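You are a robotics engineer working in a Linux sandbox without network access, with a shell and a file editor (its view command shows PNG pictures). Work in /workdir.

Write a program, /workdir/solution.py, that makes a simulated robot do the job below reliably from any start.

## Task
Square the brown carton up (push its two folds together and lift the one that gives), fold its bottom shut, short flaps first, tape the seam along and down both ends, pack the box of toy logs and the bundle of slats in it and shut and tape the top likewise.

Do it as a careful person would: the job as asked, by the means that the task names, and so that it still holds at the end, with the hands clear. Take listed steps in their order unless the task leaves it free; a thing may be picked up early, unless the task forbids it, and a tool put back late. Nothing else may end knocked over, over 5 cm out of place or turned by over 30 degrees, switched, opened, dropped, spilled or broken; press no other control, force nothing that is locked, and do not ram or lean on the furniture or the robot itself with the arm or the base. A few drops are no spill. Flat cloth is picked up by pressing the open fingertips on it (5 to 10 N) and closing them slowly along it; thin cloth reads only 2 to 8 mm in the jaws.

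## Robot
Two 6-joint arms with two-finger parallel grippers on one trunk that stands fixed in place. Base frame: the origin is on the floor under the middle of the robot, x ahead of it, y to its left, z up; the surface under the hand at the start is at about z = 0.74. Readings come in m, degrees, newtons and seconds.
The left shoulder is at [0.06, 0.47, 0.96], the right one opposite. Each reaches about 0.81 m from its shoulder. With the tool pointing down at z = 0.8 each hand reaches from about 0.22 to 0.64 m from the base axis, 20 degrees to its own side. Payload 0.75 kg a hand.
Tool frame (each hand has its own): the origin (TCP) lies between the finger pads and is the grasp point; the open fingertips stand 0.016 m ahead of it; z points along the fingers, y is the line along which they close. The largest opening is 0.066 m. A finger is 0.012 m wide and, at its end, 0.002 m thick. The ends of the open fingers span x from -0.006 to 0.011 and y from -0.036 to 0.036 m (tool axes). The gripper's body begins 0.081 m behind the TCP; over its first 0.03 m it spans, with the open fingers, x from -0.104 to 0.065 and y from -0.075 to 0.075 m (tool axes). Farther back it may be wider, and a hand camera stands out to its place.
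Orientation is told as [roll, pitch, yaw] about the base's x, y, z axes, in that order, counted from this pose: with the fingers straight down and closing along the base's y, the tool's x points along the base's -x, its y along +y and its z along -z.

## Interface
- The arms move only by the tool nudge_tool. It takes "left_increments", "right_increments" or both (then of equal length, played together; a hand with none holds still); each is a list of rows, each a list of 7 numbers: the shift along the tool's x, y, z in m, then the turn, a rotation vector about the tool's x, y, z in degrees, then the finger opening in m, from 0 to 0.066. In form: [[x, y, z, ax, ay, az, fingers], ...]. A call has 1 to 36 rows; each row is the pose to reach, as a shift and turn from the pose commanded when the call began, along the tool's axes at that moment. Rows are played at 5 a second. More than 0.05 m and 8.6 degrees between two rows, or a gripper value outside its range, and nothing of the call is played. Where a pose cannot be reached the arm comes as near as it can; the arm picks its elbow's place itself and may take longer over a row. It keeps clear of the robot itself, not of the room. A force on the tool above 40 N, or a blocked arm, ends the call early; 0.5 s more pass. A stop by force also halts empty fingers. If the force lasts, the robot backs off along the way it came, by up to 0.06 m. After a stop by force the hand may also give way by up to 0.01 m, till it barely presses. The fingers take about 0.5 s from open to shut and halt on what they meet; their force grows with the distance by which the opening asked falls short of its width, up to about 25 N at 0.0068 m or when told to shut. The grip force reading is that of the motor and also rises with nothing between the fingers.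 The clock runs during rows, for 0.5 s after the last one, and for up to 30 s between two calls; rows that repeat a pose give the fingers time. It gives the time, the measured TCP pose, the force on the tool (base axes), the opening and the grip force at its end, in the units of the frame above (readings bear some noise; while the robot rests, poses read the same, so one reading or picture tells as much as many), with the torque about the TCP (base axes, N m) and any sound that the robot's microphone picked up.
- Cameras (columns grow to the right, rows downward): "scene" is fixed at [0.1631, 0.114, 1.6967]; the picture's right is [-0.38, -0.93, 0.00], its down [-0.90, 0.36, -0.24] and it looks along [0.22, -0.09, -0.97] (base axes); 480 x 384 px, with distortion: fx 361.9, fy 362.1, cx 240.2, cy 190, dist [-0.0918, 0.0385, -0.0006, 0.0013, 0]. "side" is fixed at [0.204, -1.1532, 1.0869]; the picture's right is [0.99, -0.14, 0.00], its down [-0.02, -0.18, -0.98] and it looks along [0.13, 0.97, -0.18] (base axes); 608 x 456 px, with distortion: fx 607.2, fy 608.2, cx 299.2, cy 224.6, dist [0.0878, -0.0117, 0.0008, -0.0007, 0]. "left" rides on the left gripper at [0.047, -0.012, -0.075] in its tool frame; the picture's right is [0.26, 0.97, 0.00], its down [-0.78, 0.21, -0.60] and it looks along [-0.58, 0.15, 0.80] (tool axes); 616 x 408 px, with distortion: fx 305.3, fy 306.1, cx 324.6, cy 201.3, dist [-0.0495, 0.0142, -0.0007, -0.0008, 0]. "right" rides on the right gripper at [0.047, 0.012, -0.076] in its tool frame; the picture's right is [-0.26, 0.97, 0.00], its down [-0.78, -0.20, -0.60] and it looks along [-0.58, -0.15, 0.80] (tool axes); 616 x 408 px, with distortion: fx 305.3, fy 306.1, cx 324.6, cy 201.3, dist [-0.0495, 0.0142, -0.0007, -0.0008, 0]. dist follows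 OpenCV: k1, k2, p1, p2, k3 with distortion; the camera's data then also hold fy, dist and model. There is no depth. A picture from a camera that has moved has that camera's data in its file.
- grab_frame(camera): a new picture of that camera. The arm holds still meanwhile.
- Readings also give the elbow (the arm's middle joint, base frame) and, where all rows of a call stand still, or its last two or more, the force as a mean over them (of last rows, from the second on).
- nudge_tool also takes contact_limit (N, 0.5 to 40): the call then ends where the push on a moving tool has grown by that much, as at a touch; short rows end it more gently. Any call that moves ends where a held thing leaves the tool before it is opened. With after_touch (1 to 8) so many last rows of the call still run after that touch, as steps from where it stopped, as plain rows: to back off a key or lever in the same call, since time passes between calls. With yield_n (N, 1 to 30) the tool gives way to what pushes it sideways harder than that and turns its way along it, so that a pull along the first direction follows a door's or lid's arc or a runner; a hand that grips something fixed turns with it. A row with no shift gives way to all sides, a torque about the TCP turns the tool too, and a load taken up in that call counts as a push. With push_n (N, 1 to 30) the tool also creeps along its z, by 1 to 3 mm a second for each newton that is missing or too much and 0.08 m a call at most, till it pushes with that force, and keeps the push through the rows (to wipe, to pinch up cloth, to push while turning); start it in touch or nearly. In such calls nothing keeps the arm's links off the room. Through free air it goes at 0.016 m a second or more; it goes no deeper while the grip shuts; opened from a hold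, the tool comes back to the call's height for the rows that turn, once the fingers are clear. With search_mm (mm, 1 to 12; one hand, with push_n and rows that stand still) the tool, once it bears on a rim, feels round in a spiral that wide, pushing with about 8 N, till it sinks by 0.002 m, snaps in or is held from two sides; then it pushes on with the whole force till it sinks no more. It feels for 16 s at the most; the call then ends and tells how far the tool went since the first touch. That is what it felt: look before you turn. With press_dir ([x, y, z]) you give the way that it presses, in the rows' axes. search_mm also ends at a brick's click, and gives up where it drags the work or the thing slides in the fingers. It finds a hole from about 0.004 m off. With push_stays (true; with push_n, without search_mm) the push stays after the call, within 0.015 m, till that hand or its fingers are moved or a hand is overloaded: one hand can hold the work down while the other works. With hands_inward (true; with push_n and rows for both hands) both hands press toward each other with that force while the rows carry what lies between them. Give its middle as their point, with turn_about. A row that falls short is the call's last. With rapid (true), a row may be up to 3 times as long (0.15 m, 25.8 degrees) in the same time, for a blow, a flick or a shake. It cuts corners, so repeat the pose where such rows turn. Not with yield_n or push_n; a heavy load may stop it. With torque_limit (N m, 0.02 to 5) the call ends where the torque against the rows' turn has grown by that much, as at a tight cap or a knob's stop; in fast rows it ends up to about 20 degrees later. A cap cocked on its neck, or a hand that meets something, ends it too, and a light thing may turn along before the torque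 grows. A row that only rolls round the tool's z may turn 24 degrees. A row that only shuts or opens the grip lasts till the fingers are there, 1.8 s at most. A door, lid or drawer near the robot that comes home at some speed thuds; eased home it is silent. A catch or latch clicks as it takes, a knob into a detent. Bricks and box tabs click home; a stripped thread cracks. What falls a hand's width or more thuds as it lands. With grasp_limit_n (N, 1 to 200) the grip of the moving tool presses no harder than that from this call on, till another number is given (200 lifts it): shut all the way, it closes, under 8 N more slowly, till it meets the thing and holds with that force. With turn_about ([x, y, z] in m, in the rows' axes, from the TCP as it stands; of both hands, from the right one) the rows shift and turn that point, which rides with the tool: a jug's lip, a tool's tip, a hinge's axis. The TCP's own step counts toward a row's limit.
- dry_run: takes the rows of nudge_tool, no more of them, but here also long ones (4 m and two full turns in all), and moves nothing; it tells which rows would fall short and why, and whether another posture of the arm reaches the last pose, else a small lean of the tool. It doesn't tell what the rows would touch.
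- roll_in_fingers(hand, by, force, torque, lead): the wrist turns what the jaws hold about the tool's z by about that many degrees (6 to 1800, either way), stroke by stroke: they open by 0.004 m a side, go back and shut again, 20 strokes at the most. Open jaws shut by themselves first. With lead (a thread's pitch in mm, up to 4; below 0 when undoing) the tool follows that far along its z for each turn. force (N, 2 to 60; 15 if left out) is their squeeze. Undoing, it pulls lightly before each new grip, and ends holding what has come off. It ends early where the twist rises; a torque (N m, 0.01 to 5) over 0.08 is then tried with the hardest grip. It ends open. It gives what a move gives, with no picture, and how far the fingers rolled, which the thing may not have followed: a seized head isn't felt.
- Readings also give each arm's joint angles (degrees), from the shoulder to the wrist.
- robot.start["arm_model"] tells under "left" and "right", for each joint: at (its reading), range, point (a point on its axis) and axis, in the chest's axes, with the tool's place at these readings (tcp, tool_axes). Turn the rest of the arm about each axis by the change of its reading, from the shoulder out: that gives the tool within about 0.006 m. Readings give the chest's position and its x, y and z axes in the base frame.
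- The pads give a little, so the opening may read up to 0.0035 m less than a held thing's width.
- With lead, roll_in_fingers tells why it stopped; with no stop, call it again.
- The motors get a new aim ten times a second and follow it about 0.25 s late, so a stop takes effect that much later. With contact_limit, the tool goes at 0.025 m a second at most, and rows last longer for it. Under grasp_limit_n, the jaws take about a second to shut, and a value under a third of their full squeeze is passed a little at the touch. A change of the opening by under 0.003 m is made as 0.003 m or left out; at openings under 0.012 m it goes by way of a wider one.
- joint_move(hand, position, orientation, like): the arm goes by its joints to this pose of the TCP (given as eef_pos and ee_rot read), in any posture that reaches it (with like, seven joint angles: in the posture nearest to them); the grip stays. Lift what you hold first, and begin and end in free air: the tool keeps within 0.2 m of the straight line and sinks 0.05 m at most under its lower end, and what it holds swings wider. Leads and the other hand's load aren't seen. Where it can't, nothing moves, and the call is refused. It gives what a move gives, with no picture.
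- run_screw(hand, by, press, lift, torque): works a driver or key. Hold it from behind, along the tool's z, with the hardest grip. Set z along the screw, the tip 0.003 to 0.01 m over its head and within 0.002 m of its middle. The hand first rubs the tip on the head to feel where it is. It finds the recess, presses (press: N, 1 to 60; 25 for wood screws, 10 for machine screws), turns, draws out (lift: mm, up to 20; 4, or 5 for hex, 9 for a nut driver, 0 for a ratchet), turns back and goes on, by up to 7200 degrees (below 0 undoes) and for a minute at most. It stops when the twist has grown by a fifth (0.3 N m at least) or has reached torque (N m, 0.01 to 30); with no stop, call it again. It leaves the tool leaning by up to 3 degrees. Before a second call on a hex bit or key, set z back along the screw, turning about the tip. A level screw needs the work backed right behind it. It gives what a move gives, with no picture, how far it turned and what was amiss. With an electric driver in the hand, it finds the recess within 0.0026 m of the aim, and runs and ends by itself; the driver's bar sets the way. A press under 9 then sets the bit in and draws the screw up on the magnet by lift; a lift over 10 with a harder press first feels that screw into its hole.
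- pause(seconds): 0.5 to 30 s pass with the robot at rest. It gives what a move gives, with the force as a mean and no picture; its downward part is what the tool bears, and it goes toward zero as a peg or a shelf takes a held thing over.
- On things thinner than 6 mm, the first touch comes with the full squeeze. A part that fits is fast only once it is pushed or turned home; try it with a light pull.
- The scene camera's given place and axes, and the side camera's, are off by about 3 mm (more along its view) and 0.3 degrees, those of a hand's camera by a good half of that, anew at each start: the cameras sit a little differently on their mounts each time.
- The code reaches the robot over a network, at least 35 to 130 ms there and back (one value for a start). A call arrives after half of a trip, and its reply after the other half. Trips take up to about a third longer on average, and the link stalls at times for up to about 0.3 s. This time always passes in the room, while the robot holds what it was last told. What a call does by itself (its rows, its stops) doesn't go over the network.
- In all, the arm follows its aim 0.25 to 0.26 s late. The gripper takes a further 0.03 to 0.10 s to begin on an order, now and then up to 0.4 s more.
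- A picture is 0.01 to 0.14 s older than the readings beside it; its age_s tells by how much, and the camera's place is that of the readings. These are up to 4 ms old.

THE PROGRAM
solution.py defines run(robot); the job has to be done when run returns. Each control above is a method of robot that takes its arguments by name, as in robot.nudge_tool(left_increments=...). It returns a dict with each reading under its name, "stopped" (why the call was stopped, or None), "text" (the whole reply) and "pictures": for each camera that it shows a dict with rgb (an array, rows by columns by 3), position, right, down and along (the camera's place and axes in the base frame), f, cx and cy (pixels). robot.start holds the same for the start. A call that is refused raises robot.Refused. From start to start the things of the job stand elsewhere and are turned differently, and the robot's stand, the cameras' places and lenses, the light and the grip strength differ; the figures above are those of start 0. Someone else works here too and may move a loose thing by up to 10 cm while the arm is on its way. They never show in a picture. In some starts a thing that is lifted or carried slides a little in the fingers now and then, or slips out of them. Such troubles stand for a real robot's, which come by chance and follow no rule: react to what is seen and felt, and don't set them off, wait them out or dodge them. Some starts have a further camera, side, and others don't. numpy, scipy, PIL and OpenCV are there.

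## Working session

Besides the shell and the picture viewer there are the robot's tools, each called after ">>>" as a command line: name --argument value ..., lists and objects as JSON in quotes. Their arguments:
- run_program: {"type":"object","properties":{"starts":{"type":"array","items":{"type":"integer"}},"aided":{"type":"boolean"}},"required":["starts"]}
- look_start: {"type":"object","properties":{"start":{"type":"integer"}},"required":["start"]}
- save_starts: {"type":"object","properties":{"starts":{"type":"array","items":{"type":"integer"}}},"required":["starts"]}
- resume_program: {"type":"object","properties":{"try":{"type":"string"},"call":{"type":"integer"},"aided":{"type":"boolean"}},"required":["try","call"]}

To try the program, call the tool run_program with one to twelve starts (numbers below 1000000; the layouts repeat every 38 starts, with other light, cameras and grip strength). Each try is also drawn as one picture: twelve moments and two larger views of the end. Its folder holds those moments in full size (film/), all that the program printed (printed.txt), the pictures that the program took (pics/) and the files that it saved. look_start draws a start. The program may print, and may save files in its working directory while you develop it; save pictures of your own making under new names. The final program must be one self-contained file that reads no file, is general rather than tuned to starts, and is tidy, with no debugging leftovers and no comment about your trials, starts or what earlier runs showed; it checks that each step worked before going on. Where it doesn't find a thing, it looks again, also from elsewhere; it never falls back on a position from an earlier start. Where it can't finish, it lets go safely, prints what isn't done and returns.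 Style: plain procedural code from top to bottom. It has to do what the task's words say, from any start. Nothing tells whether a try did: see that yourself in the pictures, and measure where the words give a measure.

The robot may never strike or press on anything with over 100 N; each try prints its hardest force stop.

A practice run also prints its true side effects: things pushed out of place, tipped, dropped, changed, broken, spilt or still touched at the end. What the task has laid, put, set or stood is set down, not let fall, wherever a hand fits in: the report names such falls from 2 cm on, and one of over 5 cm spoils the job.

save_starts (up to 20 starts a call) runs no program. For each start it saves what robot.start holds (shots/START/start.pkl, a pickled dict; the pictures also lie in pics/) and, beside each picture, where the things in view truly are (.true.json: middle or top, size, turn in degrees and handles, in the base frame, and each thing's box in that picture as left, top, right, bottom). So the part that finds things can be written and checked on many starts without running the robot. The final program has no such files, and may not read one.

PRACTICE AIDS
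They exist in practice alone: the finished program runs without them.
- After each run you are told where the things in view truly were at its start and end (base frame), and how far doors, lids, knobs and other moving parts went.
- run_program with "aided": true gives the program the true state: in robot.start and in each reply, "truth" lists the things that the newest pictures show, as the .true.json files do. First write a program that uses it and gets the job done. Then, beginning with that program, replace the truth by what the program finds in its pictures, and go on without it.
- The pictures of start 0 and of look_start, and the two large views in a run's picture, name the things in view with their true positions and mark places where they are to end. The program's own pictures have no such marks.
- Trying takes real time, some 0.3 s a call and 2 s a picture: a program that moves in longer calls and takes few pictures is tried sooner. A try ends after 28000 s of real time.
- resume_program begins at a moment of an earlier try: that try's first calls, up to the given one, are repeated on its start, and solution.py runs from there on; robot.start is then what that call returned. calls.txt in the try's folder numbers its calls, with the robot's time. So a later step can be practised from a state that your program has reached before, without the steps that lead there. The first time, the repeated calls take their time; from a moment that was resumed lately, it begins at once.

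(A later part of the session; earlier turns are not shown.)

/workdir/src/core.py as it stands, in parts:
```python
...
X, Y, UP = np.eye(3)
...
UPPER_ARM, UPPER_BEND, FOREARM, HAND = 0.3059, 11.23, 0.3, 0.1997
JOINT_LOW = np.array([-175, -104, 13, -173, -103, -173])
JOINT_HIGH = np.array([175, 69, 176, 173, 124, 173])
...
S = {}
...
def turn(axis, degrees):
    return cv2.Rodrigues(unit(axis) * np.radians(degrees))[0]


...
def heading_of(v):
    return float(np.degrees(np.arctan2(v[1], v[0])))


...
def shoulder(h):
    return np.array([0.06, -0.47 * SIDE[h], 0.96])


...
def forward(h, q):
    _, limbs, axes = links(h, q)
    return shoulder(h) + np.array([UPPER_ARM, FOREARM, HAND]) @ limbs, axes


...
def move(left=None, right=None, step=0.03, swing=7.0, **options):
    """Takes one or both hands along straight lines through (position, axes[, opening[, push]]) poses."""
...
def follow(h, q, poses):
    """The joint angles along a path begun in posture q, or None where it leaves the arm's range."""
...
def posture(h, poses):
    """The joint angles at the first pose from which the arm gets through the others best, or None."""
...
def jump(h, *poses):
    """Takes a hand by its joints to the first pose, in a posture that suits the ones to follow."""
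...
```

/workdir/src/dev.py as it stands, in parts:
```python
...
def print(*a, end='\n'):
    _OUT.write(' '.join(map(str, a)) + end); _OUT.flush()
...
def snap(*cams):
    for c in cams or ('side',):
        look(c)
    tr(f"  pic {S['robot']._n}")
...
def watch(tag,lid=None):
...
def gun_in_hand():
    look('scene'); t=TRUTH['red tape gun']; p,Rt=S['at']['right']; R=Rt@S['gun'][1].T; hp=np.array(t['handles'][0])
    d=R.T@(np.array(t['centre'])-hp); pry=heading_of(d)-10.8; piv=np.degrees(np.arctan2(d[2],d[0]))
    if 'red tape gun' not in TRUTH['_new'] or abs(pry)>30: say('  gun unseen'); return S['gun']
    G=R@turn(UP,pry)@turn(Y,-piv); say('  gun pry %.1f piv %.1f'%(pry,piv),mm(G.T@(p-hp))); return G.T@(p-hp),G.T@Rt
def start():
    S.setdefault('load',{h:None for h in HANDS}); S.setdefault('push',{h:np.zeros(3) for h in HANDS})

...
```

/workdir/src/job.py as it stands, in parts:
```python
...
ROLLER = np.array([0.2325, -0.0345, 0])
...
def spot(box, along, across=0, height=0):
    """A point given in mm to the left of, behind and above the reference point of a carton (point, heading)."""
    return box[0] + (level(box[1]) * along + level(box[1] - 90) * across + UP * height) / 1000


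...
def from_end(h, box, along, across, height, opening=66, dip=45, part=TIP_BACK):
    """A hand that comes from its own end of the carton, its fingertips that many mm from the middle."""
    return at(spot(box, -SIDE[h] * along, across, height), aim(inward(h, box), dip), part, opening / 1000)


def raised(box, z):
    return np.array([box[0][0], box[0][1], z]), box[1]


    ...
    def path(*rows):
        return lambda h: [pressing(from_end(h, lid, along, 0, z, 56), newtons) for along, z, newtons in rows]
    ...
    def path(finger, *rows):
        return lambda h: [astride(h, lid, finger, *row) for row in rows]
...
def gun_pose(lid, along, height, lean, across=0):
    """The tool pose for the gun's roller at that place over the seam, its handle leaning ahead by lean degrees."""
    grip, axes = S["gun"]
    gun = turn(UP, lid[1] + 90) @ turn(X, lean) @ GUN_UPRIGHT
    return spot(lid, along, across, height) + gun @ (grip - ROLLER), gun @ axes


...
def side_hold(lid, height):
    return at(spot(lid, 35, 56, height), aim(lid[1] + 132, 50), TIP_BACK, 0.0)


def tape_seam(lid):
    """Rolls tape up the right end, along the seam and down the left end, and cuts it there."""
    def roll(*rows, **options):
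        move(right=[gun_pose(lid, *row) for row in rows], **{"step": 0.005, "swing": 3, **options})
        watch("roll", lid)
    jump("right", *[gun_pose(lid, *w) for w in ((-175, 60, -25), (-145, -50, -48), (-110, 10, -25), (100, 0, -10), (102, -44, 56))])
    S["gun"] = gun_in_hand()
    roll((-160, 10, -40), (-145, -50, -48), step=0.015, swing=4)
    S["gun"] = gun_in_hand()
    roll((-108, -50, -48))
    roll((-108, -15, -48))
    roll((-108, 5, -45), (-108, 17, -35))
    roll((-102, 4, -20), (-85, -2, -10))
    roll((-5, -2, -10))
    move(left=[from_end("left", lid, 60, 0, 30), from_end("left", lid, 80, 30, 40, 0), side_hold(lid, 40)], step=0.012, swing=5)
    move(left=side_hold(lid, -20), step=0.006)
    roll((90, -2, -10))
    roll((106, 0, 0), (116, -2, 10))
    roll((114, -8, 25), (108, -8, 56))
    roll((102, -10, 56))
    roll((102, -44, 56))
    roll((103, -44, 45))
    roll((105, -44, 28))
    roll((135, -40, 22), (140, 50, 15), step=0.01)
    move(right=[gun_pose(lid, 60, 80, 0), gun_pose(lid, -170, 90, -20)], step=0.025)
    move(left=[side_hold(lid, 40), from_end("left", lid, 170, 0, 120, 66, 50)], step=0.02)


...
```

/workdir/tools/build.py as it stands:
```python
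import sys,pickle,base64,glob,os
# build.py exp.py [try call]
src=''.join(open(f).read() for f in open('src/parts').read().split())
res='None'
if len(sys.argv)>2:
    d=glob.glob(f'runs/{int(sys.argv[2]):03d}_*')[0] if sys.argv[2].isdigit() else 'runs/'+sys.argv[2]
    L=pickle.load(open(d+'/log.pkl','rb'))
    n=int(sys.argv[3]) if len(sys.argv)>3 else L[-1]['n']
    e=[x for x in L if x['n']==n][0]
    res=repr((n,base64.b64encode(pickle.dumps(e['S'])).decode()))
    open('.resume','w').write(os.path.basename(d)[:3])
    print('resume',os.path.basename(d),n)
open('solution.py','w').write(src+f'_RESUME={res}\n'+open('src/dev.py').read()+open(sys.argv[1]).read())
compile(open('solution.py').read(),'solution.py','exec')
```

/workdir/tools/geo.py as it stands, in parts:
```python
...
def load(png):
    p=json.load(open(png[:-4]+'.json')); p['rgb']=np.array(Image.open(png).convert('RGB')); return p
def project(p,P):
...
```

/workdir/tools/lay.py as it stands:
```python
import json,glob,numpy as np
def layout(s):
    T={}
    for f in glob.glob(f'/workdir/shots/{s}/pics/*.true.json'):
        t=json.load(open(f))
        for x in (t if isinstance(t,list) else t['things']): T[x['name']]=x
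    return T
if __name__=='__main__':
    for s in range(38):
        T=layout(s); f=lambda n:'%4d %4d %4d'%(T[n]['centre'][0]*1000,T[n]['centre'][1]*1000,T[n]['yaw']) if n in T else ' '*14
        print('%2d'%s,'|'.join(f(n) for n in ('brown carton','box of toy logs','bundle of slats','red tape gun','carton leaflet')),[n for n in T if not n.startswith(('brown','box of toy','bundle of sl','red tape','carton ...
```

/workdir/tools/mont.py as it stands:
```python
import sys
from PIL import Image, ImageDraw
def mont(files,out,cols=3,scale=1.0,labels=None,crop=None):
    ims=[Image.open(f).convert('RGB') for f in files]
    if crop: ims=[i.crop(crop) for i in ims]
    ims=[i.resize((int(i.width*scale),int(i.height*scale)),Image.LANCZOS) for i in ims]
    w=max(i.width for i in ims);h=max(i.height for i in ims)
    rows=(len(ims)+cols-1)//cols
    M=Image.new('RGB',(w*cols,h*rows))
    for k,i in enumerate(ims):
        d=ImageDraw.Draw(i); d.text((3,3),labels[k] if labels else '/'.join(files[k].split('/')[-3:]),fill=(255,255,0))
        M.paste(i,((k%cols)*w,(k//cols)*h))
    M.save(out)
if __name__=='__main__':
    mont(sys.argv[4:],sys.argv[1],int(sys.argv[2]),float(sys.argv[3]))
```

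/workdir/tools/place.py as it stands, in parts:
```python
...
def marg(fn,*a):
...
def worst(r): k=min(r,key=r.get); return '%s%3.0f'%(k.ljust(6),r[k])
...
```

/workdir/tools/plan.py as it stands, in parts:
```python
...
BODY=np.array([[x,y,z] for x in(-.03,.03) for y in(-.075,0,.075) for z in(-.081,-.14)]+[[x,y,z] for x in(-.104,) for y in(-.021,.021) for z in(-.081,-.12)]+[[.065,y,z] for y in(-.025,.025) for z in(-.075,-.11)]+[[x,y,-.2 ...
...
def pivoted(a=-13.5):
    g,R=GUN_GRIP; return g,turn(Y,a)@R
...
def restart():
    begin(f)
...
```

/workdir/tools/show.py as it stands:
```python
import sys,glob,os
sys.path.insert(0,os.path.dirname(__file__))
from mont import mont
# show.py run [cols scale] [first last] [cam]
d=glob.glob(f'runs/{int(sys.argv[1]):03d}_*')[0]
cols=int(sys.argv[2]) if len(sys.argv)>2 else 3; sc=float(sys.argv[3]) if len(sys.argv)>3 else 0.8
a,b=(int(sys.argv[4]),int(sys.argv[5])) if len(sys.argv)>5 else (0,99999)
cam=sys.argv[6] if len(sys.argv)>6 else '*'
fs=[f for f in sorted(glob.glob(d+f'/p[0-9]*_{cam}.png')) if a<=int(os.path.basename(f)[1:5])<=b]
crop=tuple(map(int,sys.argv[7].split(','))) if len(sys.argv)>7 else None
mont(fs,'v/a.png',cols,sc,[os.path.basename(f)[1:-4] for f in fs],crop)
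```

View /workdir/v/b.png

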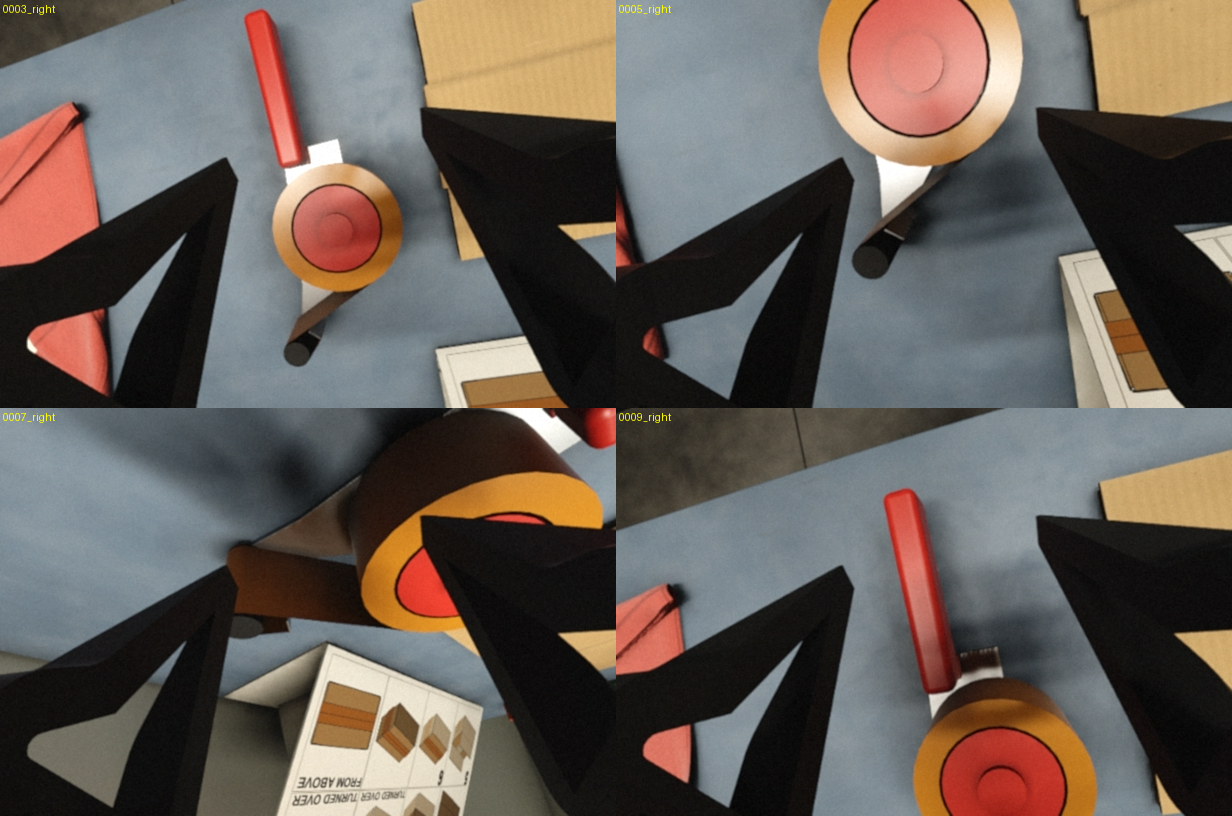

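```bash
cd /workdir; cat > /tmp/ov.py <<'E'
import sys; sys.path.insert(0,'tools')
from geo import *
exec(open('src/core.py').read()); exec(open('src/job.py').read())
L={x['n']:x for x in pickle.load(open('runs/064_start2/log.pkl','rb'))}
lid=(np.array([0.358,-0.097,0.834]),129); ims=[]
for n in (212,214,218,220):
    p=load(f'runs/064_start2/p{n:04d}_side.png'); St=L[n]['S']; t=[t for t in L[n]['reply']['truth'] if t['name']=='red tape gun'][0]
    print(n,{k:v for k,v in t.items() if k not in('name',)})
    hp=np.array(t['handles'][0]); R=St['at']['right'][1]@St['gun'][1].T
    d=R.T@(np.array(t['centre'])-hp); pry=heading_of(d)-10.8; piv=np.degrees(np.arctan2(d[2],d[0]))
    G=R@turn(UP,pry)@turn(Y,-piv); c=hp+G@ROLLER
    k=6; x0,y0=335,205
    im=cv2.resize((255*(p['rgb'][y0:y0+100,x0:x0+100]/255.)**0.55).astype(np.uint8),None,fx=k,fy=k,interpolation=cv2.INTER_CUBIC)
    f=lambda P:tuple(np.round((project(p,P)+0.5-[x0,y0])*k).astype(int))
    cv2.line(im,f(c-G[:,2]*0.027),f(c+G[:,2]*0.027),(0,255,0),1)
    cv2.line(im,f(spot(lid,109,-74,0)),f(spot(lid,109,74,0)),(0,255,255),1)
    ims.append(im)
Image.fromarray(np.vstack([np.hstack(ims[:2]),np.hstack(ims[2:])])).save('v/a.png')
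E
python3 /tmp/ov.py
```

```text
212 {'centre': [0.348, -0.081, 0.972], 'size': [0.307, 0.125, 0.058], 'yaw': 131.0, 'tilt': 89, 'foot_top_z': [0.808, 1.136], 'handles': [[0.352, -0.085, 1.067]]}
214 {'centre': [0.299, -0.027, 0.975], 'size': [0.307, 0.125, 0.058], 'yaw': -54.0, 'tilt': 90, 'foot_top_z': [0.815, 1.135], 'handles': [[0.281, -0.004, 1.066]]}
218 {'centre': [0.231, 0.052, 0.942], 'size': [0.307, 0.125, 0.058], 'yaw': -52.0, 'tilt': 90, 'foot_top_z': [0.796, 1.088], 'handles': [[0.179, 0.118, 0.988]]}
220 {'centre': [0.231, 0.052, 0.913], 'size': [0.307, 0.125, 0.058], 'yaw': -52.0, 'tilt': 90, 'foot_top_z': [0.767, 1.06], 'handles': [[0.18, 0.117, 0.96]]}
```

View /workdir/v/a.png

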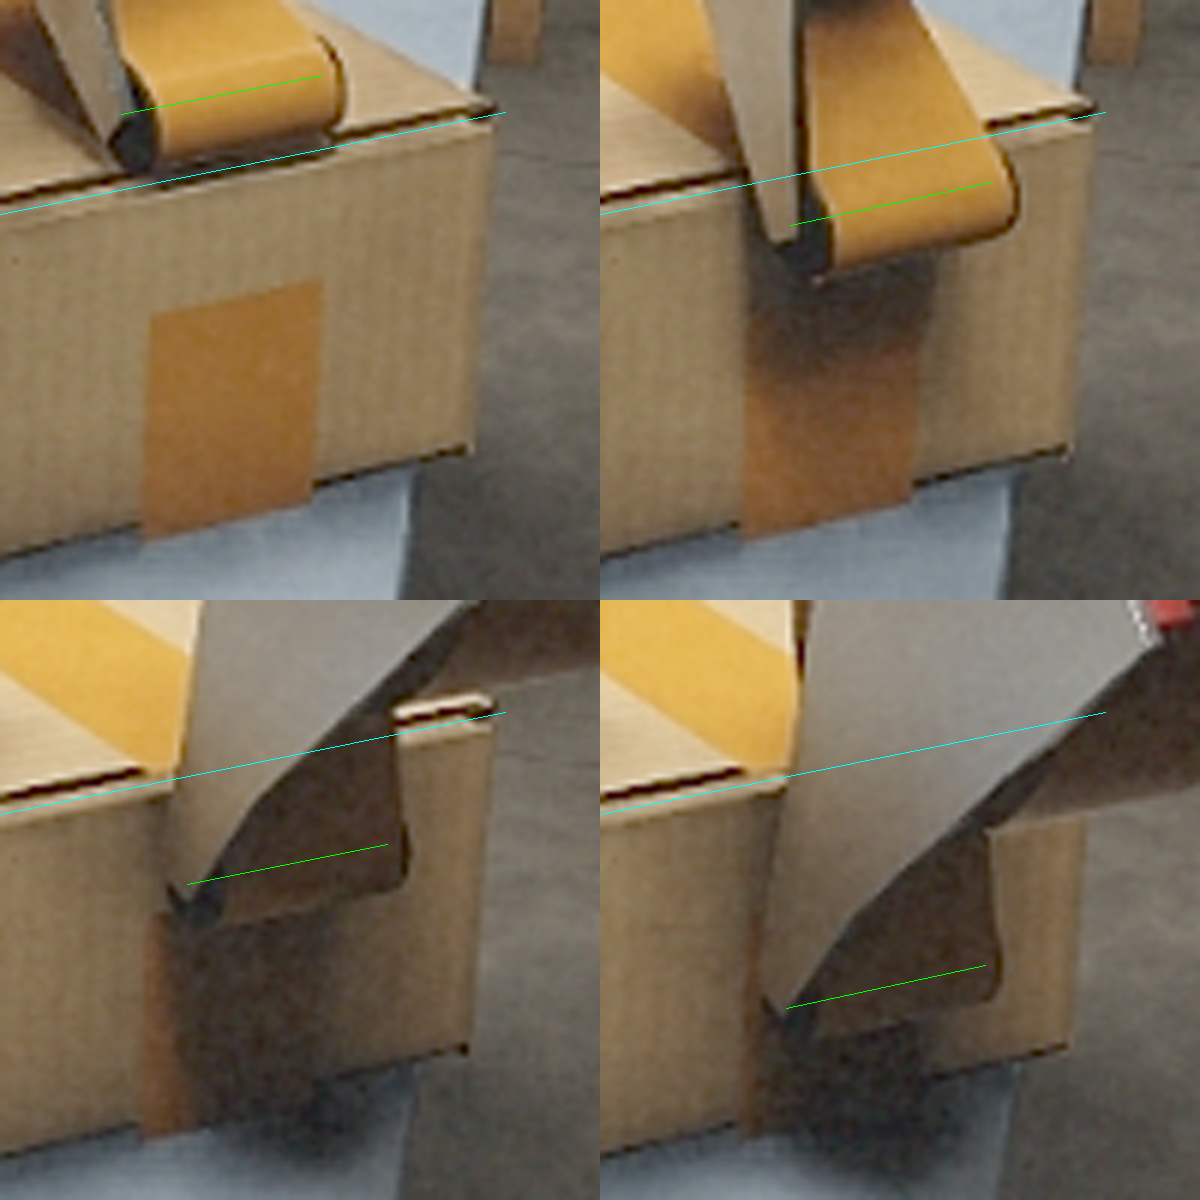

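```bash
cd /workdir; cat tools/plan.py; cat tools/place.py
```

```text
"""offline reach and clearance check of the job's phases"""
import sys,pickle,numpy as np
sys.path.insert(0,'/workdir/tools')
from lay import layout
from scipy.spatial.transform import Rotation as Rot
np.set_printoptions(precision=3,suppress=True,linewidth=200)
G={}
exec(open('/workdir/src/core.py').read()+open('/workdir/src/job.py').read(),G); S=G['S']; globals().update({k:v for k,v in G.items() if k[0]!='_'})
st=pickle.load(open('/workdir/shots/2/start.pkl','rb'))
BODY=np.array([[x,y,z] for x in(-.03,.03) for y in(-.075,0,.075) for z in(-.081,-.14)]+[[x,y,z] for x in(-.104,) for y in(-.021,.021) for z in(-.081,-.12)]+[[.065,y,z] for y in(-.025,.025) for z in(-.075,-.11)]+[[x,y,-.2] for x in(-.035,.035) for y in(-.035,.035)])
class F:
    Refused=Exception; start=st
    def __init__(s): s.reset()
    def reset(s): s.t=0; s.q={h:[] for h in HANDS}; s.msg=[]; s.n=0
    def rep(s,**new):
        r=dict(time_s=s.t,stopped=None,text='')
        for h in HANDS:
            q,w=new.get(h,(S['joints'][h],S['width'][h]))
            p,R=forward(h,q)
            r.update({h+'_eef_pos':p,h+'_ee_rot':Rot.from_matrix(R@TOOL_DOWN).as_euler('xyz',degrees=True),h+'_joint angles':np.insert(q,2,0),h+'_ft_force':np.zeros(3),h+'_moment':np.zeros(3),h+'_gripper_width':w,h+'_grasp_force':0})
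        return r
    def joint_move(s,hand,position,orientation,like):
        q=np.delete(like,2); d=q-S['goal'][hand]; s.t+=2; s.n+=1
        if np.abs(d).max()>100: s.msg.append(f'jump {hand[0]} {d.round().astype(int)}')
        return s.rep(**{hand:(q,S['width'][hand])})
    def pause(s,seconds): s.t+=seconds; return s.rep()
f=F()
def play(rows,**o):
    new={}
    for h,r in rows.items():
        q0=S['goal'][h]; big=0
        for row in r: f.q[h].append(row[0]); big=max(big,np.abs(row[0]-q0).max()); q0=row[0]
        if big>22: f.msg.append(f'fast {h[0]} {big:.0f}')
        S['goal'][h],S['lead'][h],S['sent'][h],S['grip'][h],S['push'][h]=r[-1]; S['cmd'][h]=forward(h,S['goal'][h]); new[h]=(r[-1][0],r[-1][3])
    f.t+=0.2*len(r)+0.65*(len(r)//36+1); f.n+=len(r)//36+1
    return note(f.rep(**new))
G['play']=play; G['watch']=lambda *a:None
def pivoted(a=-13.5):
    g,R=GUN_GRIP; return g,turn(Y,a)@R
G['gun_in_hand']=pivoted
def phase(name,fn,*a,obst=None,quiet=False):
    f.reset(); err=''
    try: out=fn(*a)
    except G['Unfinished'] as e: err=' FAIL '+str(e); out=None
    o=f'{name:9s} t{f.t:3.0f}'
    res={}
    for h in HANDS:
        if not f.q[h]: continue
        q=np.array(f.q[h]); P=[forward(h,x) for x in q]
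        span=max(np.linalg.norm(p-HAND*R[:,2]-shoulder(h)) for p,R in P)
        pts=np.concatenate([p+BODY@R.T for p,R in P])
        m=np.minimum(q-JOINT_LOW,JOINT_HIGH-q).min(0)
        o+=f' | {h[0]} span{span*1000:.0f} room{m[[1,3,4,5]].round().astype(int)} q5min{np.abs(q[:,4]).min():.0f} z{pts[:,2].min()*1000:.0f}'
        deck=pts[pts[:,0]<0.185]
        if len(deck): o+=f' deck{(deck[:,2].min()-0.83)*1000:.0f}'
        for n,fn2 in (obst or {}).items():
            d=fn2(pts).min()
            if d<0.02: o+=f' {n}{d*1000:.0f}'
    if not quiet or err: print(o,*f.msg,err)
    return out
def boxdist(c,yaw,size):
    R=turn(UP,yaw); return lambda p:(np.abs((p-c)@R)-np.array(size)/2).max(1)
def obstacles(T,xl=None):
    o={}
    for n,k in (('box of toy logs','LOGS'),('bundle of slats','SLATS')):
        if n in T: o[k]=boxdist(np.array(T[n]['centre']),T[n]['yaw'],T[n]['size'])
    if 'red tape gun' in T:
        t=T['red tape gun']; c=np.array(t['handles'][0])+turn(UP,t['yaw'])@[0.128,0.025,0]
        o['ROLL']=lambda p:np.maximum(np.linalg.norm((p-c)[:,:2],axis=1)-0.053,p[:,2]-0.798)
    if xl: o['LEAF']=lambda p:np.where((p[:,2]<1.01)&(p[:,1]>-0.36)&(p[:,1]<0.2),(xl+0.6*(p[:,2]-0.74)-p[:,0])*0.86,1)
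    return o
def restart():
    begin(f)
if __name__=='__main__':
    cx,cy,yaw=map(float,sys.argv[1:4]); xl=float(sys.argv[4]); T=layout(2); ob=obstacles(T,xl)
    restart(); t=T['brown carton']; flat=(np.array([*t['centre'][:2],0.74]),t['yaw']+180)
    gun=(np.array(T['red tape gun']['handles'][0]),0); place=(np.array([cx,cy,0.74]),yaw)
    tube=phase('square',square_up,flat,obst=ob)
    phase('stand',stand_up,tube,place,obst=ob)
    for top in (0.902,0.83):
        lid=raised(place,top)
        phase('short',fold_short_flaps,lid,12,obst=ob); phase('long',fold_long_flaps,lid,obst=ob); phase('take',take_gun,gun); phase('tape',tape_seam,lid,obst=ob); phase('lay',lay_gun_down,gun)
        if top>0.9:
            phase('turn',turn_over,place,place,obst=ob); phase('splay',splay_flaps,raised(place,0.83),obst=ob)
            G['find_goods']=lambda n:(np.array(T[n]['centre']),T[n]['yaw'])
            phase('logs',pack,'box of toy logs',place,0.748); phase('slats',pack,'bundle of slats',place,0.79)
from plan import *
import io,contextlib
T=layout(2); ob=obstacles(T,0.6)
G['find_goods']=lambda n:(np.array(T[n]['centre']),T[n]['yaw'])
gun=(np.array(T['red tape gun']['handles'][0]),0)
def marg(fn,*a):
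    f.reset()
    try: fn(*a)
    except G['Unfinished'] as e: return dict(fail=-99)
    r={}
    for h in HANDS:
        if not f.q[h]: continue
        q=np.array(f.q[h]); P=[forward(h,x) for x in q]; pts=np.concatenate([p+BODY@R.T for p,R in P])
        r[h[0]+'span']=606-1000*max(np.linalg.norm(p-HAND*R[:,2]-shoulder(h)) for p,R in P)
        r[h[0]+'room']=2*np.minimum(q-JOINT_LOW,JOINT_HIGH-q).min(); r[h[0]+'q5']=3*np.abs(q[:,4]).min()
        r[h[0]+'deck']=np.maximum(pts[:,0]-0.175,pts[:,2]-0.83).min()*1000
    return r
def worst(r): k=min(r,key=r.get); return '%s%3.0f'%(k.ljust(6),r[k])
if __name__=='__main__':
  for x in (0.365,0.395):
    for yaw in (126,132,138,144):
        for y in (-0.09,-0.11,-0.13):
            place=(np.array([x,y,0.74]),yaw); o=f'{x} {y} {yaw}:'
            for top in (0.902,0.83):
                restart(); lid=raised(place,top)
                r=marg(fold_short_flaps,lid,12); r2=marg(fold_long_flaps,lid); o+=' fold '+worst({k:min(r.get(k,99),r2.get(k,99)) for k in {**r,**r2}})
                marg(take_gun,gun); o+=' tape '+worst(marg(tape_seam,lid))+' |'
            restart(); o+=' pack '+worst(marg(pack,'box of toy logs',place,0.748))
            print(o)
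```

```bash
cd /workdir/tools; cat > /tmp/t1.py <<'E'
import sys; sys.path.insert(0,'/workdir/tools')
from plan import *
restart(); S['gun']=pivoted()
for top in (0.904,0.834):
  for x,y,yaw in ((0.365,-0.125,130),(0.365,-0.097,133),(0.365,-0.11,128),(0.395,-0.11,133),(0.395,-0.11,140),(0.365,-0.13,122)):
    lid=(np.array([x,y,top]),yaw); o=f'{top} {x} {y} {yaw}: '
    for lean in (56,64,70):
        P=[gun_pose(lid,*w) for w in ((-145,-44,-48),(-110,10,-25),(100,0,-10),(104,-5,lean),(104,-46,lean))]
        q=posture('right',P)
        if q is None: o+=' | none'; continue
        W=follow('right',q,P); F_=[forward('right',w) for w in W]
        pts=np.concatenate([p+BODY@R.T for p,R in F_])
        o+=' | span%3.0f room%2.0f deck%3.0f'%(606-1000*max(np.linalg.norm(p-HAND*R[:,2]-shoulder('right')) for p,R in F_),np.minimum(W-JOINT_LOW,JOINT_HIGH-W).min(),np.maximum(pts[:,0]-0.175,pts[:,2]-0.83).min()*1000)
    print(o, np.round(P[-1][0],3),W[-1].round())
E
python3 /tmp/t1.py
```

```text
0.904 0.365 -0.125 130:  | span 31 room23 deck127 | span 18 room15 deck 96 | span 10 room 7 deck 71 [0.195 0.094 0.958] [ 95.  62.  36. -73. 100.  24.]
0.904 0.365 -0.097 133:  | span 20 room20 deck127 | span  8 room11 deck 96 | none [0.184 0.113 0.958] [ 96.  58.  37. -70.  96.  25.]
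0.904 0.365 -0.11 128:  | span  6 room13 deck127 | none | none [0.203 0.115 0.958] [ 92.  54.  37. -65.  96.  28.]
0.904 0.395 -0.11 133:  | span 34 room24 deck127 | span 23 room16 deck 96 | span 15 room10 deck 71 [0.214 0.1   0.958] [ 94.  59.  41. -74.  95.  25.]
0.904 0.395 -0.11 140:  | span 14 room13 deck127 | span 14 room13 deck 96 | span 14 room13 deck 71 [0.19  0.076 0.958] [ 97.  47.  65. -75.  88.  36.]
0.904 0.365 -0.13 122:  | none | none | none [0.228 0.111 0.958] [ 97.  47.  65. -75.  88.  36.]
0.834 0.365 -0.125 130:  | span 46 room19 deck 57 | span 29 room 9 deck 26 | span 16 room 1 deck  1 [0.195 0.094 0.888] [ 95.  68.  38. -72.  97.  32.]
0.834 0.365 -0.097 133:  | span 35 room16 deck 57 | span 18 room 6 deck 26 | none [0.184 0.113 0.888] [ 96.  63.  41. -69.  93.  34.]
0.834 0.365 -0.11 128:  | span 20 room12 deck 57 | none | none [0.203 0.115 0.888] [ 92.  57.  44. -64.  91.  38.]
0.834 0.395 -0.11 133:  | span 49 room20 deck 57 | span 33 room11 deck 26 | span 22 room 3 deck  1 [0.214 0.1   0.888] [ 94.  66.  42. -74.  92.  33.]
0.834 0.395 -0.11 140:  | span 22 room 9 deck 57 | span 22 room 9 deck 26 | span 22 room 9 deck  1 [0.19  0.076 0.888] [ 97.  54.  65. -75.  86.  43.]
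0.834 0.365 -0.13 122:  | span  8 room 7 deck 57 | none | none [0.228 0.111 0.888] [ 89.  62.  35. -64.  97.  35.]
```

```bash
cd /workdir; cat > exp/g7.py <<'E'
def experiment():
    global WATCH
    WATCH='side'
    lid=(np.array([0.357,-0.135,0.904]),128)
    def roll(*rows, **options):
        move(right=[gun_pose(lid, *row) for row in rows], **{"step": 0.005, "swing": 3, **options})
        watch("roll", lid)
    roll((106, 0, 0), (116, -2, 10))
    roll((115, -4, 25), (112, 0, 66))
    roll((104, -2, 66))
    for z in (-10,-18,-26,-34,-42): roll((104, z, 66))
    for lean in (56,48,40,32): roll((104, -42, lean))
    roll((135, -38, 22))
    roll((140, 50, 15), step=0.01)
    move(right=[gun_pose(lid, 60, 80, 0), gun_pose(lid, -170, 90, -20)], step=0.025)
    snap('side')
E
python3 tools/build.py exp/g7.py 51 78; python3 tools/fake.py
```

```text
resume 051_start2 78
fake time 35 ok
right [ -1.   6.  28. -68.  62. -30.] [ 94.  60.  85.  43. 104.  48.]
```

>>> resume_program --try "051_start2" --call 78 --aided true

```text
start 2: the program ran to its end; ended at 189 s after 31 calls; force stops 0; side effects: order carton back bottom is still touched; tape gun is still touched; picture: runs/065_start2/film.png
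truly, at the start (base frame, m): brown carton middle [0.437, -0.01, 0.742], turned -90.0 degrees; box of toy logs middle [0.446, 0.238, 0.761], turned 2.0 degrees; brown carton inside top [0.397, -0.01, 0.813], turned -90.0 degrees; bundle of slats middle [0.542, 0.18, 0.755], turned 0.0 degrees; brown carton front bottom flap middle [0.356, -0.01, 0.742], turned to 0.0 degrees (shut 90.0, open 0.0); brown carton left bottom flap middle [0.36, 0.025, 0.748], turned to 0.0 degrees (shut 90.0, open 0.0); brown carton back bottom flap middle [0.356, -0.15, 0.751], turned to 0.0 degrees (shut 90.0, open 0.0); brown carton left wall middle [0.437, 0.025, 0.748], turned to 2.0 degrees (shut 90.0, open 0.0); brown carton back wall middle [0.437, -0.15, 0.751], turned to 178.0 degrees (shut 90.0, open 0.0); brown carton left top flap middle [0.514, 0.025, 0.748], turned to 0.0 degrees (shut 90.0, open 0.0); brown carton front top flap middle [0.518, -0.01, 0.742], turned to 0.0 degrees (shut 90.0, open 0.0); brown carton back top flap middle [0.518, -0.15, 0.751], turned to 0.0 degrees (shut 90.0, open 0.0); red tape gun middle [0.456, -0.364, 0.769], turned 0.0 degrees; carton leaflet middle [0.741, -0.08, 0.873], turned -90.0 degrees
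truly, at the end (base frame, m): brown carton middle [0.302, -0.182, 0.856], turned -51.0 degrees; box of toy logs middle [0.446, 0.238, 0.761], turned 2.0 degrees; brown carton inside top [0.358, -0.137, 0.896], turned -51.0 degrees; bundle of slats middle [0.542, 0.18, 0.755], turned 0.0 degrees; brown carton back bottom flap middle [0.385, -0.113, 0.902], turned to 90.2 degrees (shut 90.0, open 0.0); brown carton back wall middle [0.413, -0.091, 0.856], turned to 89.1 degrees (shut 90.0, open 0.0); brown carton left bottom flap middle [0.313, -0.08, 0.898], turned to 89.9 degrees (shut 90.0, open 0.0); red tape gun middle [0.519, -0.345, 1.105], turned 130.0 degrees; brown carton front bottom flap middle [0.33, -0.16, 0.902], turned to 90.2 degrees (shut 90.0, open 0.0); brown carton left wall middle [0.291, -0.053, 0.856], turned to 90.9 degrees (shut 90.0, open 0.0); brown carton right bottom flap middle [0.401, -0.192, 0.898], turned to 89.9 degrees (shut 90.0, open 0.0); brown carton back top flap middle [0.413, -0.09, 0.775], turned to -1.0 degrees (shut 90.0, open 0.0); brown carton right wall middle [0.424, -0.22, 0.856], turned to 90.9 degrees (shut 90.0, open 0.0); brown carton left top flap middle [0.291, -0.053, 0.779], turned to -0.0 degrees (shut 90.0, open 0.0); brown carton front top flap middle [0.303, -0.181, 0.775], turned to 2.1 degrees (shut 90.0, open 0.0); carton leaflet middle [0.741, -0.08, 0.873], turned -90.0 degrees
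truly, parts that move: brown carton front bottom flap turns from 90 (shut) to 0 (open) degrees: 0 at the start, 0 to 90.4 on the way, 90.2 at the end; brown carton left bottom flap turns from 90 (shut) to 0 (open) degrees: 0 at the start, 0 to 125.7 on the way, 89.9 at the end; brown carton back bottom flap turns from 90 (shut) to 0 (open) degrees: 0 at the start, 0 to 90.3 on the way, 90.2 at the end; brown carton left wall turns from 90 (shut) to 0 (open) degrees: 2 at the start, 2 to 135 on the way, 90.9 at the end; brown carton back wall turns from 90 (shut) to 0 (open) degrees: 178 at the start, 45 to 178 on the way, 89.1 at the end; brown carton left top flap turns from 90 (shut) to 0 (open) degrees: 0 at the start, 0 to 0 on the way, -0 at the end; brown carton front top flap turns from 90 (shut) to 0 (open) degrees: 0 at the start, -2.7 to 2.6 on the way, 2.1 at the end; brown carton back top flap turns from 90 (shut) to 0 (open) degrees: 0 at the start, -1.2 to 4.4 on the way, -1 at the end
```

```bash
cd /workdir; cat runs/065*/log.txt | cut -c1-100; python3 tools/show.py 65 5 1.2 0 999 side 280,140,480,340
```

```text
#79 t157 | r [294 -41 1100] e[0 1 -3] a0.1 F[-3 -11 -9] w22.1
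  pic 80 roller [124  -4  -4] read [117   0  -5] lean 8 pry -2 piv 1 bt=-1 ft=2 lw=91 | C[ 356 -136 
#81 t165 | r [197  79 1025] e[-4 1 -2] a1.3 F[1 -20 -7] w22.3
#82 t166 | r [191  88 1017] e[-2 1 -2] a1.0 F[2 -20 -5] w22.3
  pic 83 roller [124  -5 -11] read [115  -1  -4] lean 62 pry -3 piv 1 bt=-1 ft=2 lw=91 | C[ 357 -136
#84 t167 | r [193  84 1018] e[-5 3 1] a1.8 F[-4 28 -4] w22.7 heard: rip
  pic 85 roller [123  -3 -16] read [112   1  -5] lean 60 pry -4 piv 1 bt=-1 ft=2 lw=91 | C[ 357 -136
#86 t168 | r [193  83 1003] e[-5 2 -6] a1.4 F[-4 26 -4] w22.9 heard: rip
  pic 87 roller [123  -5 -32] read [110   1 -19] lean 59 pry -6 piv 1 bt=-1 ft=2 lw=91 | C[ 357 -136
#88 t169 | r [194  83 1002] e[-4 2 1] a1.6 F[-2 11 -2] w22.9
  pic 89 roller [123  -3 -32] read [110   1 -21] lean 60 pry -5 piv 1 bt=-1 ft=2 lw=91 | C[ 357 -136
#90 t170 | r [194 83 991] e[-4 2 -2] a1.7 F[-1 -8 -3] w22.9
  pic 91 roller [123  -3 -45] read [110   2 -32] lean 60 pry -5 piv 1 bt=-1 ft=2 lw=91 | C[ 357 -136
#92 t171 | r [194 83 984] e[-4 2 -1] a1.3 F[-3 6 0] w22.9
  pic 93 roller [123  -4 -50] read [110   0 -38] lean 60 pry -5 piv 1 bt=-1 ft=2 lw=91 | C[ 357 -136
#94 t172 | r [194 83 977] e[-4 2 0] a1.3 F[-3 6 0] w22.9
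  pic 95 roller [123  -4 -57] read [110   0 -45] lean 60 pry -5 piv 1 bt=-1 ft=2 lw=91 | C[ 358 -136
#96 t174 | r [210  65 1005] e[-1 2 1] a1.2 F[-2 21 -5] w22.9
  pic 97 roller [123  -5 -54] read [108   1 -43] lean 50 pry -5 piv 2 bt=-1 ft=2 lw=91 | C[ 358 -136
#98 t176 | r [223  47 1023] e[-1 1 1] a0.8 F[-1 18 -3] w22.9
  pic 99 roller [124  -4 -52] read [107   1 -42] lean 41 pry -6 piv 1 bt=-1 ft=2 lw=91 | C[ 358 -136
#100 t178 | r [237  31 1038] e[-2 3 0] a0.9 F[-1 18 -2] w22.9
  pic 101 roller [128   0 -50] read [109   1 -43] lean 33 pry -6 piv -0 bt=-1 ft=2 lw=91 | C[ 358 -1
#102 t180 | r [251  11 1051] e[-4 3 1] a1.4 F[0 16 -1] w22.9 heard: snap
  pic 103 roller [131  -1 -48] read [112   1 -42] lean 25 pry -6 piv 0 bt=-1 ft=2 lw=91 | C[ 358 -13
#104 t182 | r [257  7 1063] e[1 1 0] a0.4 F[1 14 -2] w22.9
  pic 105 roller [153   1 -41] read [136   2 -38] lean 16 pry -6 piv -0 bt=-1 ft=2 lw=91 | C[ 358 -1
#106 t184 | r [268 -10 1154] e[0 -1 0] a0.3 F[0 -1 -9] w22.7
  pic 107 roller [156  -1  49] read [140  -1  50] lean 10 pry -5 piv -0 bt=-1 ft=2 lw=91 | C[ 358 -1
#108 t188 | r [530 -348 1165] e[-1 -2 -1] a0.4 F[-11  0 -12] w21.8
  pic 109 bt=-1 ft=2 lw=91 | C[ 358 -136  856] y128
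```

```bash
cd /workdir; python3 tools/show.py 65 3 2.2 105 999 side 320,140,480,340
```

```text
(no output)
```

View /workdir/v/a.png

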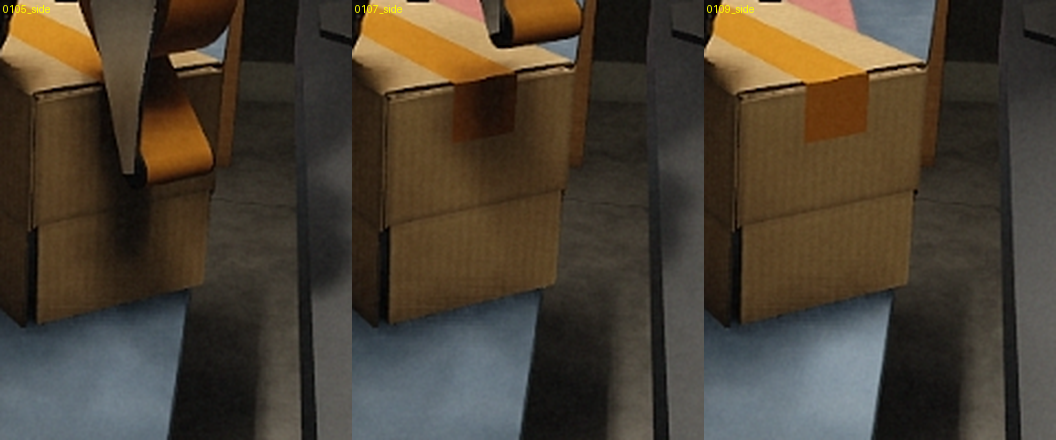

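```bash
cd /workdir; python3 - <<'E'
s=open('src/job.py').read()
a=s.index('    jump("right", *[gun_pose(lid, *w) for w in ((-175'); b=s.index('    move(right=[gun_pose(lid, 60, 80, 0)')
s=s[:a]+'''    jump("right", *[gun_pose(lid, *w) for w in ((-175, 60, -25), (-145, -40, -48), (-110, 10, -25), (100, 0, -10), (104, -44, 65))])
    S["gun"] = gun_in_hand()
    roll((-160, 10, -40), (-145, -40, -48), step=0.015, swing=4)
    S["gun"] = gun_in_hand()
    roll((-108, -40, -48))
    roll((-108, -15, -48), (-108, 5, -45), (-108, 17, -35))
    roll((-103, 16, -22), (-96, 10, -14), (-88, 2, -10), (-80, -2, -10), (-5, -2, -10))
    move(left=[from_end("left", lid, 60, 0, 30), from_end("left", lid, 80, 30, 40, 0), side_hold(lid, 40)], step=0.012, swing=5)
    move(left=side_hold(lid, -20), step=0.006)
    roll((90, -2, -10))
    roll((106, 0, 0), (116, -2, 10), (115, -4, 25), (112, 0, 65))
    roll((104, -2, 65), (104, -44, 65))
    roll((104, -43, 30))
    roll((135, -38, 22), (140, 50, 15), step=0.01)
'''+s[b:]
open('src/job.py','w').write(s)
E
cd tools; cat > /tmp/t2.py <<'E'
import sys; sys.path.insert(0,'/workdir/tools')
from place import *
for x in (0.36,0.395,0.42):
  for yaw in (126,131,136):
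    for y in (-0.11,-0.125,-0.14):
            place=(np.array([x,y,0.74]),yaw); o=f'{x} {y} {yaw}:'
            for top in (0.902,0.83):
                restart(); lid=raised(place,top)
                r=marg(fold_short_flaps,lid,12); r2=marg(fold_long_flaps,lid); o+=' fold '+worst({k:min(r.get(k,99),r2.get(k,99)) for k in {**r,**r2}})
                marg(take_gun,gun); o+=' tape '+worst(marg(tape_seam,lid))+' |'
            restart(); o+=' pack '+worst(marg(pack,'box of toy logs',place,0.748))
            print(o)
E
time python3 /tmp/t2.py
```

```text
0.36 -0.11 126: fold lq5    43 tape fail  -99 | fold lq5    15 tape fail  -99 | pack lroom  18
0.36 -0.125 126: fold rroom  46 tape fail  -99 | fold lq5    20 tape fail  -99 | pack lroom  10
0.36 -0.14 126: fold rroom  44 tape rspan   1 | fold lq5    25 tape rroom  10 | pack fail  -99
0.36 -0.11 131: fold rroom  36 tape rspan   0 | fold lq5    30 tape rroom   9 | pack lroom  18
0.36 -0.125 131: fold rroom  35 tape rspan  15 | fold lq5    34 tape rroom  19 | pack lroom   9
0.36 -0.14 131: fold rroom  34 tape rspan  30 | fold ldeck  37 tape rdeck  20 | pack fail  -99
0.36 -0.11 136: fold rroom  24 tape rspan  30 | fold ldeck  33 tape rdeck  20 | pack lroom  16
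0.36 -0.125 136: fold rroom  23 tape rspan  40 | fold ldeck  33 tape rdeck  20 | pack lroom   7
0.36 -0.14 136: fold rroom  23 tape rspan  41 | fold ldeck  33 tape rdeck  20 | pack fail  -99
0.395 -0.11 126: fold rroom  37 tape fail  -99 | fold lq5    16 tape fail  -99 | pack lroom   8
0.395 -0.125 126: fold rroom  36 tape fail  -99 | fold lq5    21 tape fail  -99 | pack fail  -99
0.395 -0.14 126: fold rroom  35 tape rspan   3 | fold lq5    27 tape rroom  11 | pack fail  -99
0.395 -0.11 131: fold rspan  20 tape rspan   3 | fold lq5    25 tape rroom  11 | pack lroom   7
0.395 -0.125 131: fold rroom  23 tape rspan  18 | fold lq5    30 tape rdeck  20 | pack fail  -99
0.395 -0.14 131: fold rroom  22 tape lspan  29 | fold lq5    36 tape rdeck  20 | pack fail  -99
0.395 -0.11 136: fold fail  -99 tape rspan  11 | fold rspan  18 tape rdeck  20 | pack lroom   6
0.395 -0.125 136: fold fail  -99 tape rspan  12 | fold rspan  21 tape rdeck  20 | pack fail  -99
0.395 -0.14 136: fold fail  -99 tape rspan  13 | fold rspan  24 tape rdeck  20 | pack fail  -99
0.42 -0.11 126: fold rspan  20 tape fail  -99 | fold lq5    21 tape fail  -99 | pack fail  -99
0.42 -0.125 126: fold rspan  23 tape fail  -99 | fold lq5    26 tape fail  -99 | pack fail  -99
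0.42 -0.14 126: fold lspan  23 tape fail  -99 | fold lq5    31 tape rroom  11 | pack fail  -99
0.42 -0.11 131: fold fail  -99 tape rspan   3 | fold rspan  17 tape rroom  11 | pack fail  -99
0.42 -0.125 131: fold fail  -99 tape rspan  15 | fold rspan  20 tape rdeck  20 | pack fail  -99
0.42 -0.14 131: fold fail  -99 tape lspan  13 | fold rspan  22 tape rdeck  20 | pack fail  -99
0.42 -0.11 136: fold fail  -99 tape fail  -99 | fold fail  -99 tape rroom  19 | pack fail  -99
0.42 -0.125 136: fold fail  -99 tape fail  -99 | fold fail  -99 tape rroom  18 | pack fail  -99
0.42 -0.14 136: fold fail  -99 tape fail  -99 | fold fail  -99 tape rroom  17 | pack fail  -99
real	0m18.646s
user	0m18.635s
sys	0m0.041s
```

```bash
cd /workdir; cat tools/lay.py; python3 - <<'E'
import sys,json,pickle; sys.path.insert(0,'tools')
from lay import layout
import numpy as np
fr=json.load(open('tools/front.json'))
for s in range(38):
    T=layout(s); o=f'{s:2d}'
    def g(n,k='centre',add=0):
        if n not in T: return ' |      none     '
        t=T[n]; c=t[k] if k=='centre' else t[k][0]
        return ' | %3d %4d %4d'%(c[0]*1000,c[1]*1000,(t['yaw']+add+90)%180-90 if not add else (t['yaw']+180)%360)
    o+=g('brown carton',add=180)+g('box of toy logs')+g('bundle of slats')+g('red tape gun','handles')
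    t=T.get('bundle of slats')
    if t: d=np.array(t['centre'][:2])-[.06,.47]; o+=' | d%3d rel%3d'%(np.linalg.norm(d)*1000,(t['yaw']-np.degrees(np.arctan2(d[1],d[0]))+90)%180-90)
    l=T.get('carton leaflet'); o+=' | leaf %d %d %d'%(l['centre'][0]*1000,l['centre'][1]*1000,l['yaw']) if l else ''
    st=pickle.load(open(f'shots/{s}/start.pkl','rb')); o+=' side' if 'side' in st['pictures'] else ''
    print(o,fr.get(str(s)) if isinstance(fr,dict) else fr[s])
E
```

```text
import json,glob,numpy as np
def layout(s):
    T={}
    for f in glob.glob(f'/workdir/shots/{s}/pics/*.true.json'):
        t=json.load(open(f))
        for x in (t if isinstance(t,list) else t['things']): T[x['name']]=x
    return T
if __name__=='__main__':
    for s in range(38):
        T=layout(s); f=lambda n:'%4d %4d %4d'%(T[n]['centre'][0]*1000,T[n]['centre'][1]*1000,T[n]['yaw']) if n in T else ' '*14
        print('%2d'%s,'|'.join(f(n) for n in ('brown carton','box of toy logs','bundle of slats','red tape gun','carton leaflet')),[n for n in T if not n.startswith(('brown','box of toy','bundle of sl','red tape','carton leaf'))])
 0 | 377  -25   95 | 342  185   74 | 563  203   -6 |      none      | d569 rel 21 | leaf 663 -61 -84 side [0.2, 0.276]
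 1 | 351  -58   96 | 373  138  -25 | 550  123   -3 |      none      | d600 rel 32 | leaf 702 -135 -85 side [0.244, 0.19]
 2 | 437  -10   90 | 446  238    2 | 542  180    0 | 362 -382    0 | d562 rel 31 | leaf 741 -80 -90 side [0.25, 0.27]
 3 | 437  -60   90 | 330  129  -74 | 581  163   20 |      none      | d604 rel 50 side [0.248, 0.228]
 4 | 465  -77   75 | 419  133   33 | 667  146   -2 | 368 -424   -1 | d688 rel 26 | leaf 741 -130 -90 side [0.248, 0.216]
 5 | 414  -74   90 | 320  132  -72 | 465  156  -12 | 353 -483   11 | d512 rel 25 side [0.242, 0.228]
 6 | 366  -28   97 | 338  179   28 | 580  220   24 | 370 -414   -1 | d576 rel 49 | leaf 616 -67 -92 side [0.22, 0.27]
 7 | 453 -109   79 | 344  132  -68 | 537  120  -79 | 413 -476    3 | d591 rel-42 side [0.242, 0.16]
 8 | 390  -14   89 | 619  177    2 | 558   -3  -79 | 362 -432    0 | d686 rel-35 | leaf 741 -130 -90 side [0.254, 0.22]
 9 | 470  -34   97 | 404  237    0 | 434  170    3 | 340 -362   -8 | d479 rel 41 | leaf 715 -38 -84 side [0.25, 0.268]
10 | 487  -60   90 | 408  164   29 | 603  158    6 |      none      | d626 rel 35 side [0.296, 0.216]
11 |      none      | 345  126  -13 | 512  115  -60 |      none      | d574 rel-21 side [0.244, 0.226]
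12 | 437  -60   90 | 308  143  -67 | 601  161   18 | 362 -432    0 | d623 rel 47 side [0.252, 0.218]
13 | 422  -73  101 | 394  123  -18 | 588  141   24 | 427 -437   -2 | d622 rel 55 side [0.25, 0.22]
14 |      none      | 338  101  -24 | 568  156  -13 | 362 -432    0 | d597 rel 18 side [0.254, 0.222]
15 | 370    5  117 | 375  195   -7 | 575  217   -4 |      none      | d573 rel 22 | leaf 685 -37 -85 side [0.244, 0.27]
16 | 379  -50   89 | 380  140   64 | 563  175   -4 | 368 -475    2 | d583 rel 26 | leaf 668 -151 -91 side [0.252, 0.228]
17 | 366  -71  120 | 345  134  -33 | 504  153  -29 | 375 -468   10 | d545 rel  6 side [0.246, 0.228]
18 | 428  -45   63 | 351  155  -19 | 510  150   30 |      none      | d552 rel 65 side [0.24, 0.222]
19 | 445  -86  104 | 338  125   75 | 486  120  -25 | 351 -456   -2 | d551 rel 14 | leaf 748 -158 -90 side [0.252, 0.168]
20 | 474  -14   73 | 428  179   10 | 567  250    0 |      none      | d552 rel 23 side [0.3, 0.272]
21 | 409  -95   68 | 324  134  -74 | 511  116   -7 | 362 -426   -5 | d573 rel 31 side [0.244, 0.218]
22 | 394 -119   95 | 373  108   23 | 569  150   -1 | 380 -471    6 | d601 rel 31 side [0.246, 0.22]
23 | 459   27   95 | 336  201   15 | 505  199   15 | 374 -415    4 | d521 rel 46 | leaf 730 4 -91 side [0.246, 0.282]
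24 | 437  -60   90 | 316  128    1 | 542  130    0 | 362 -432    0 | d589 rel 35 side [0.244, 0.164]
25 |      none      | 330  110   14 | 510  156   17 | 338 -454   -3 | d548 rel 51 | leaf 745 -126 -91 side [0.246, 0.146]
26 | 437  -60   90 | 389  152   61 | 561  147  -42 |      none      | d596 rel -9 side [0.258, 0.228]
27 | 371  -78   88 | 414  138  -17 | 581  147   17 | 350 -481   13 | d613 rel 48 side [0.242, 0.218]
28 | 379  -77   89 | 391  114    5 | 544  119   57 | 431 -479    3 | d597 rel-87 side [0.244, 0.218]
29 |      none      | 479  252  -80 | 576  104  -83 | 355 -361   -2 | d632 rel-47 | leaf 736 -11 -86 side [0.248, 0.326]
30 | 470   -3   76 | 340  246  -84 | 508  219  -57 | 340 -374    2 | d513 rel-27 side [0.258, 0.318]
31 | 437  -60   90 | 367  130    0 | 522  156    6 | 362 -432    0 | d558 rel 40 side [0.254, 0.218]
32 |      none      | 397  136  -71 | 575  123  -20 |      none      | d620 rel 13 side [0.35, 0.22]
33 | 422  -94   69 | 444  103  -23 | 643  160   32 | 348 -444   -6 | d660 rel 60 side [0.244, 0.226]
34 | 448  -68   89 | 335  148    7 | 499  132   35 |      none      | d554 rel 72 side [0.25, 0.222]
35 | 416  -83   95 | 415  152  -59 | 637  129   51 | 362 -443    1 | d670 rel 81 side [0.25, 0.174]
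36 | 437   40   90 | 388  241  -43 | 554  267  -27 |      none      | d534 rel -4 side [0.246, 0.32]
37 |      none      | 383  118  -74 | 518  118   33 |      none      | d577 rel 70 side [0.252, 0.222]
```

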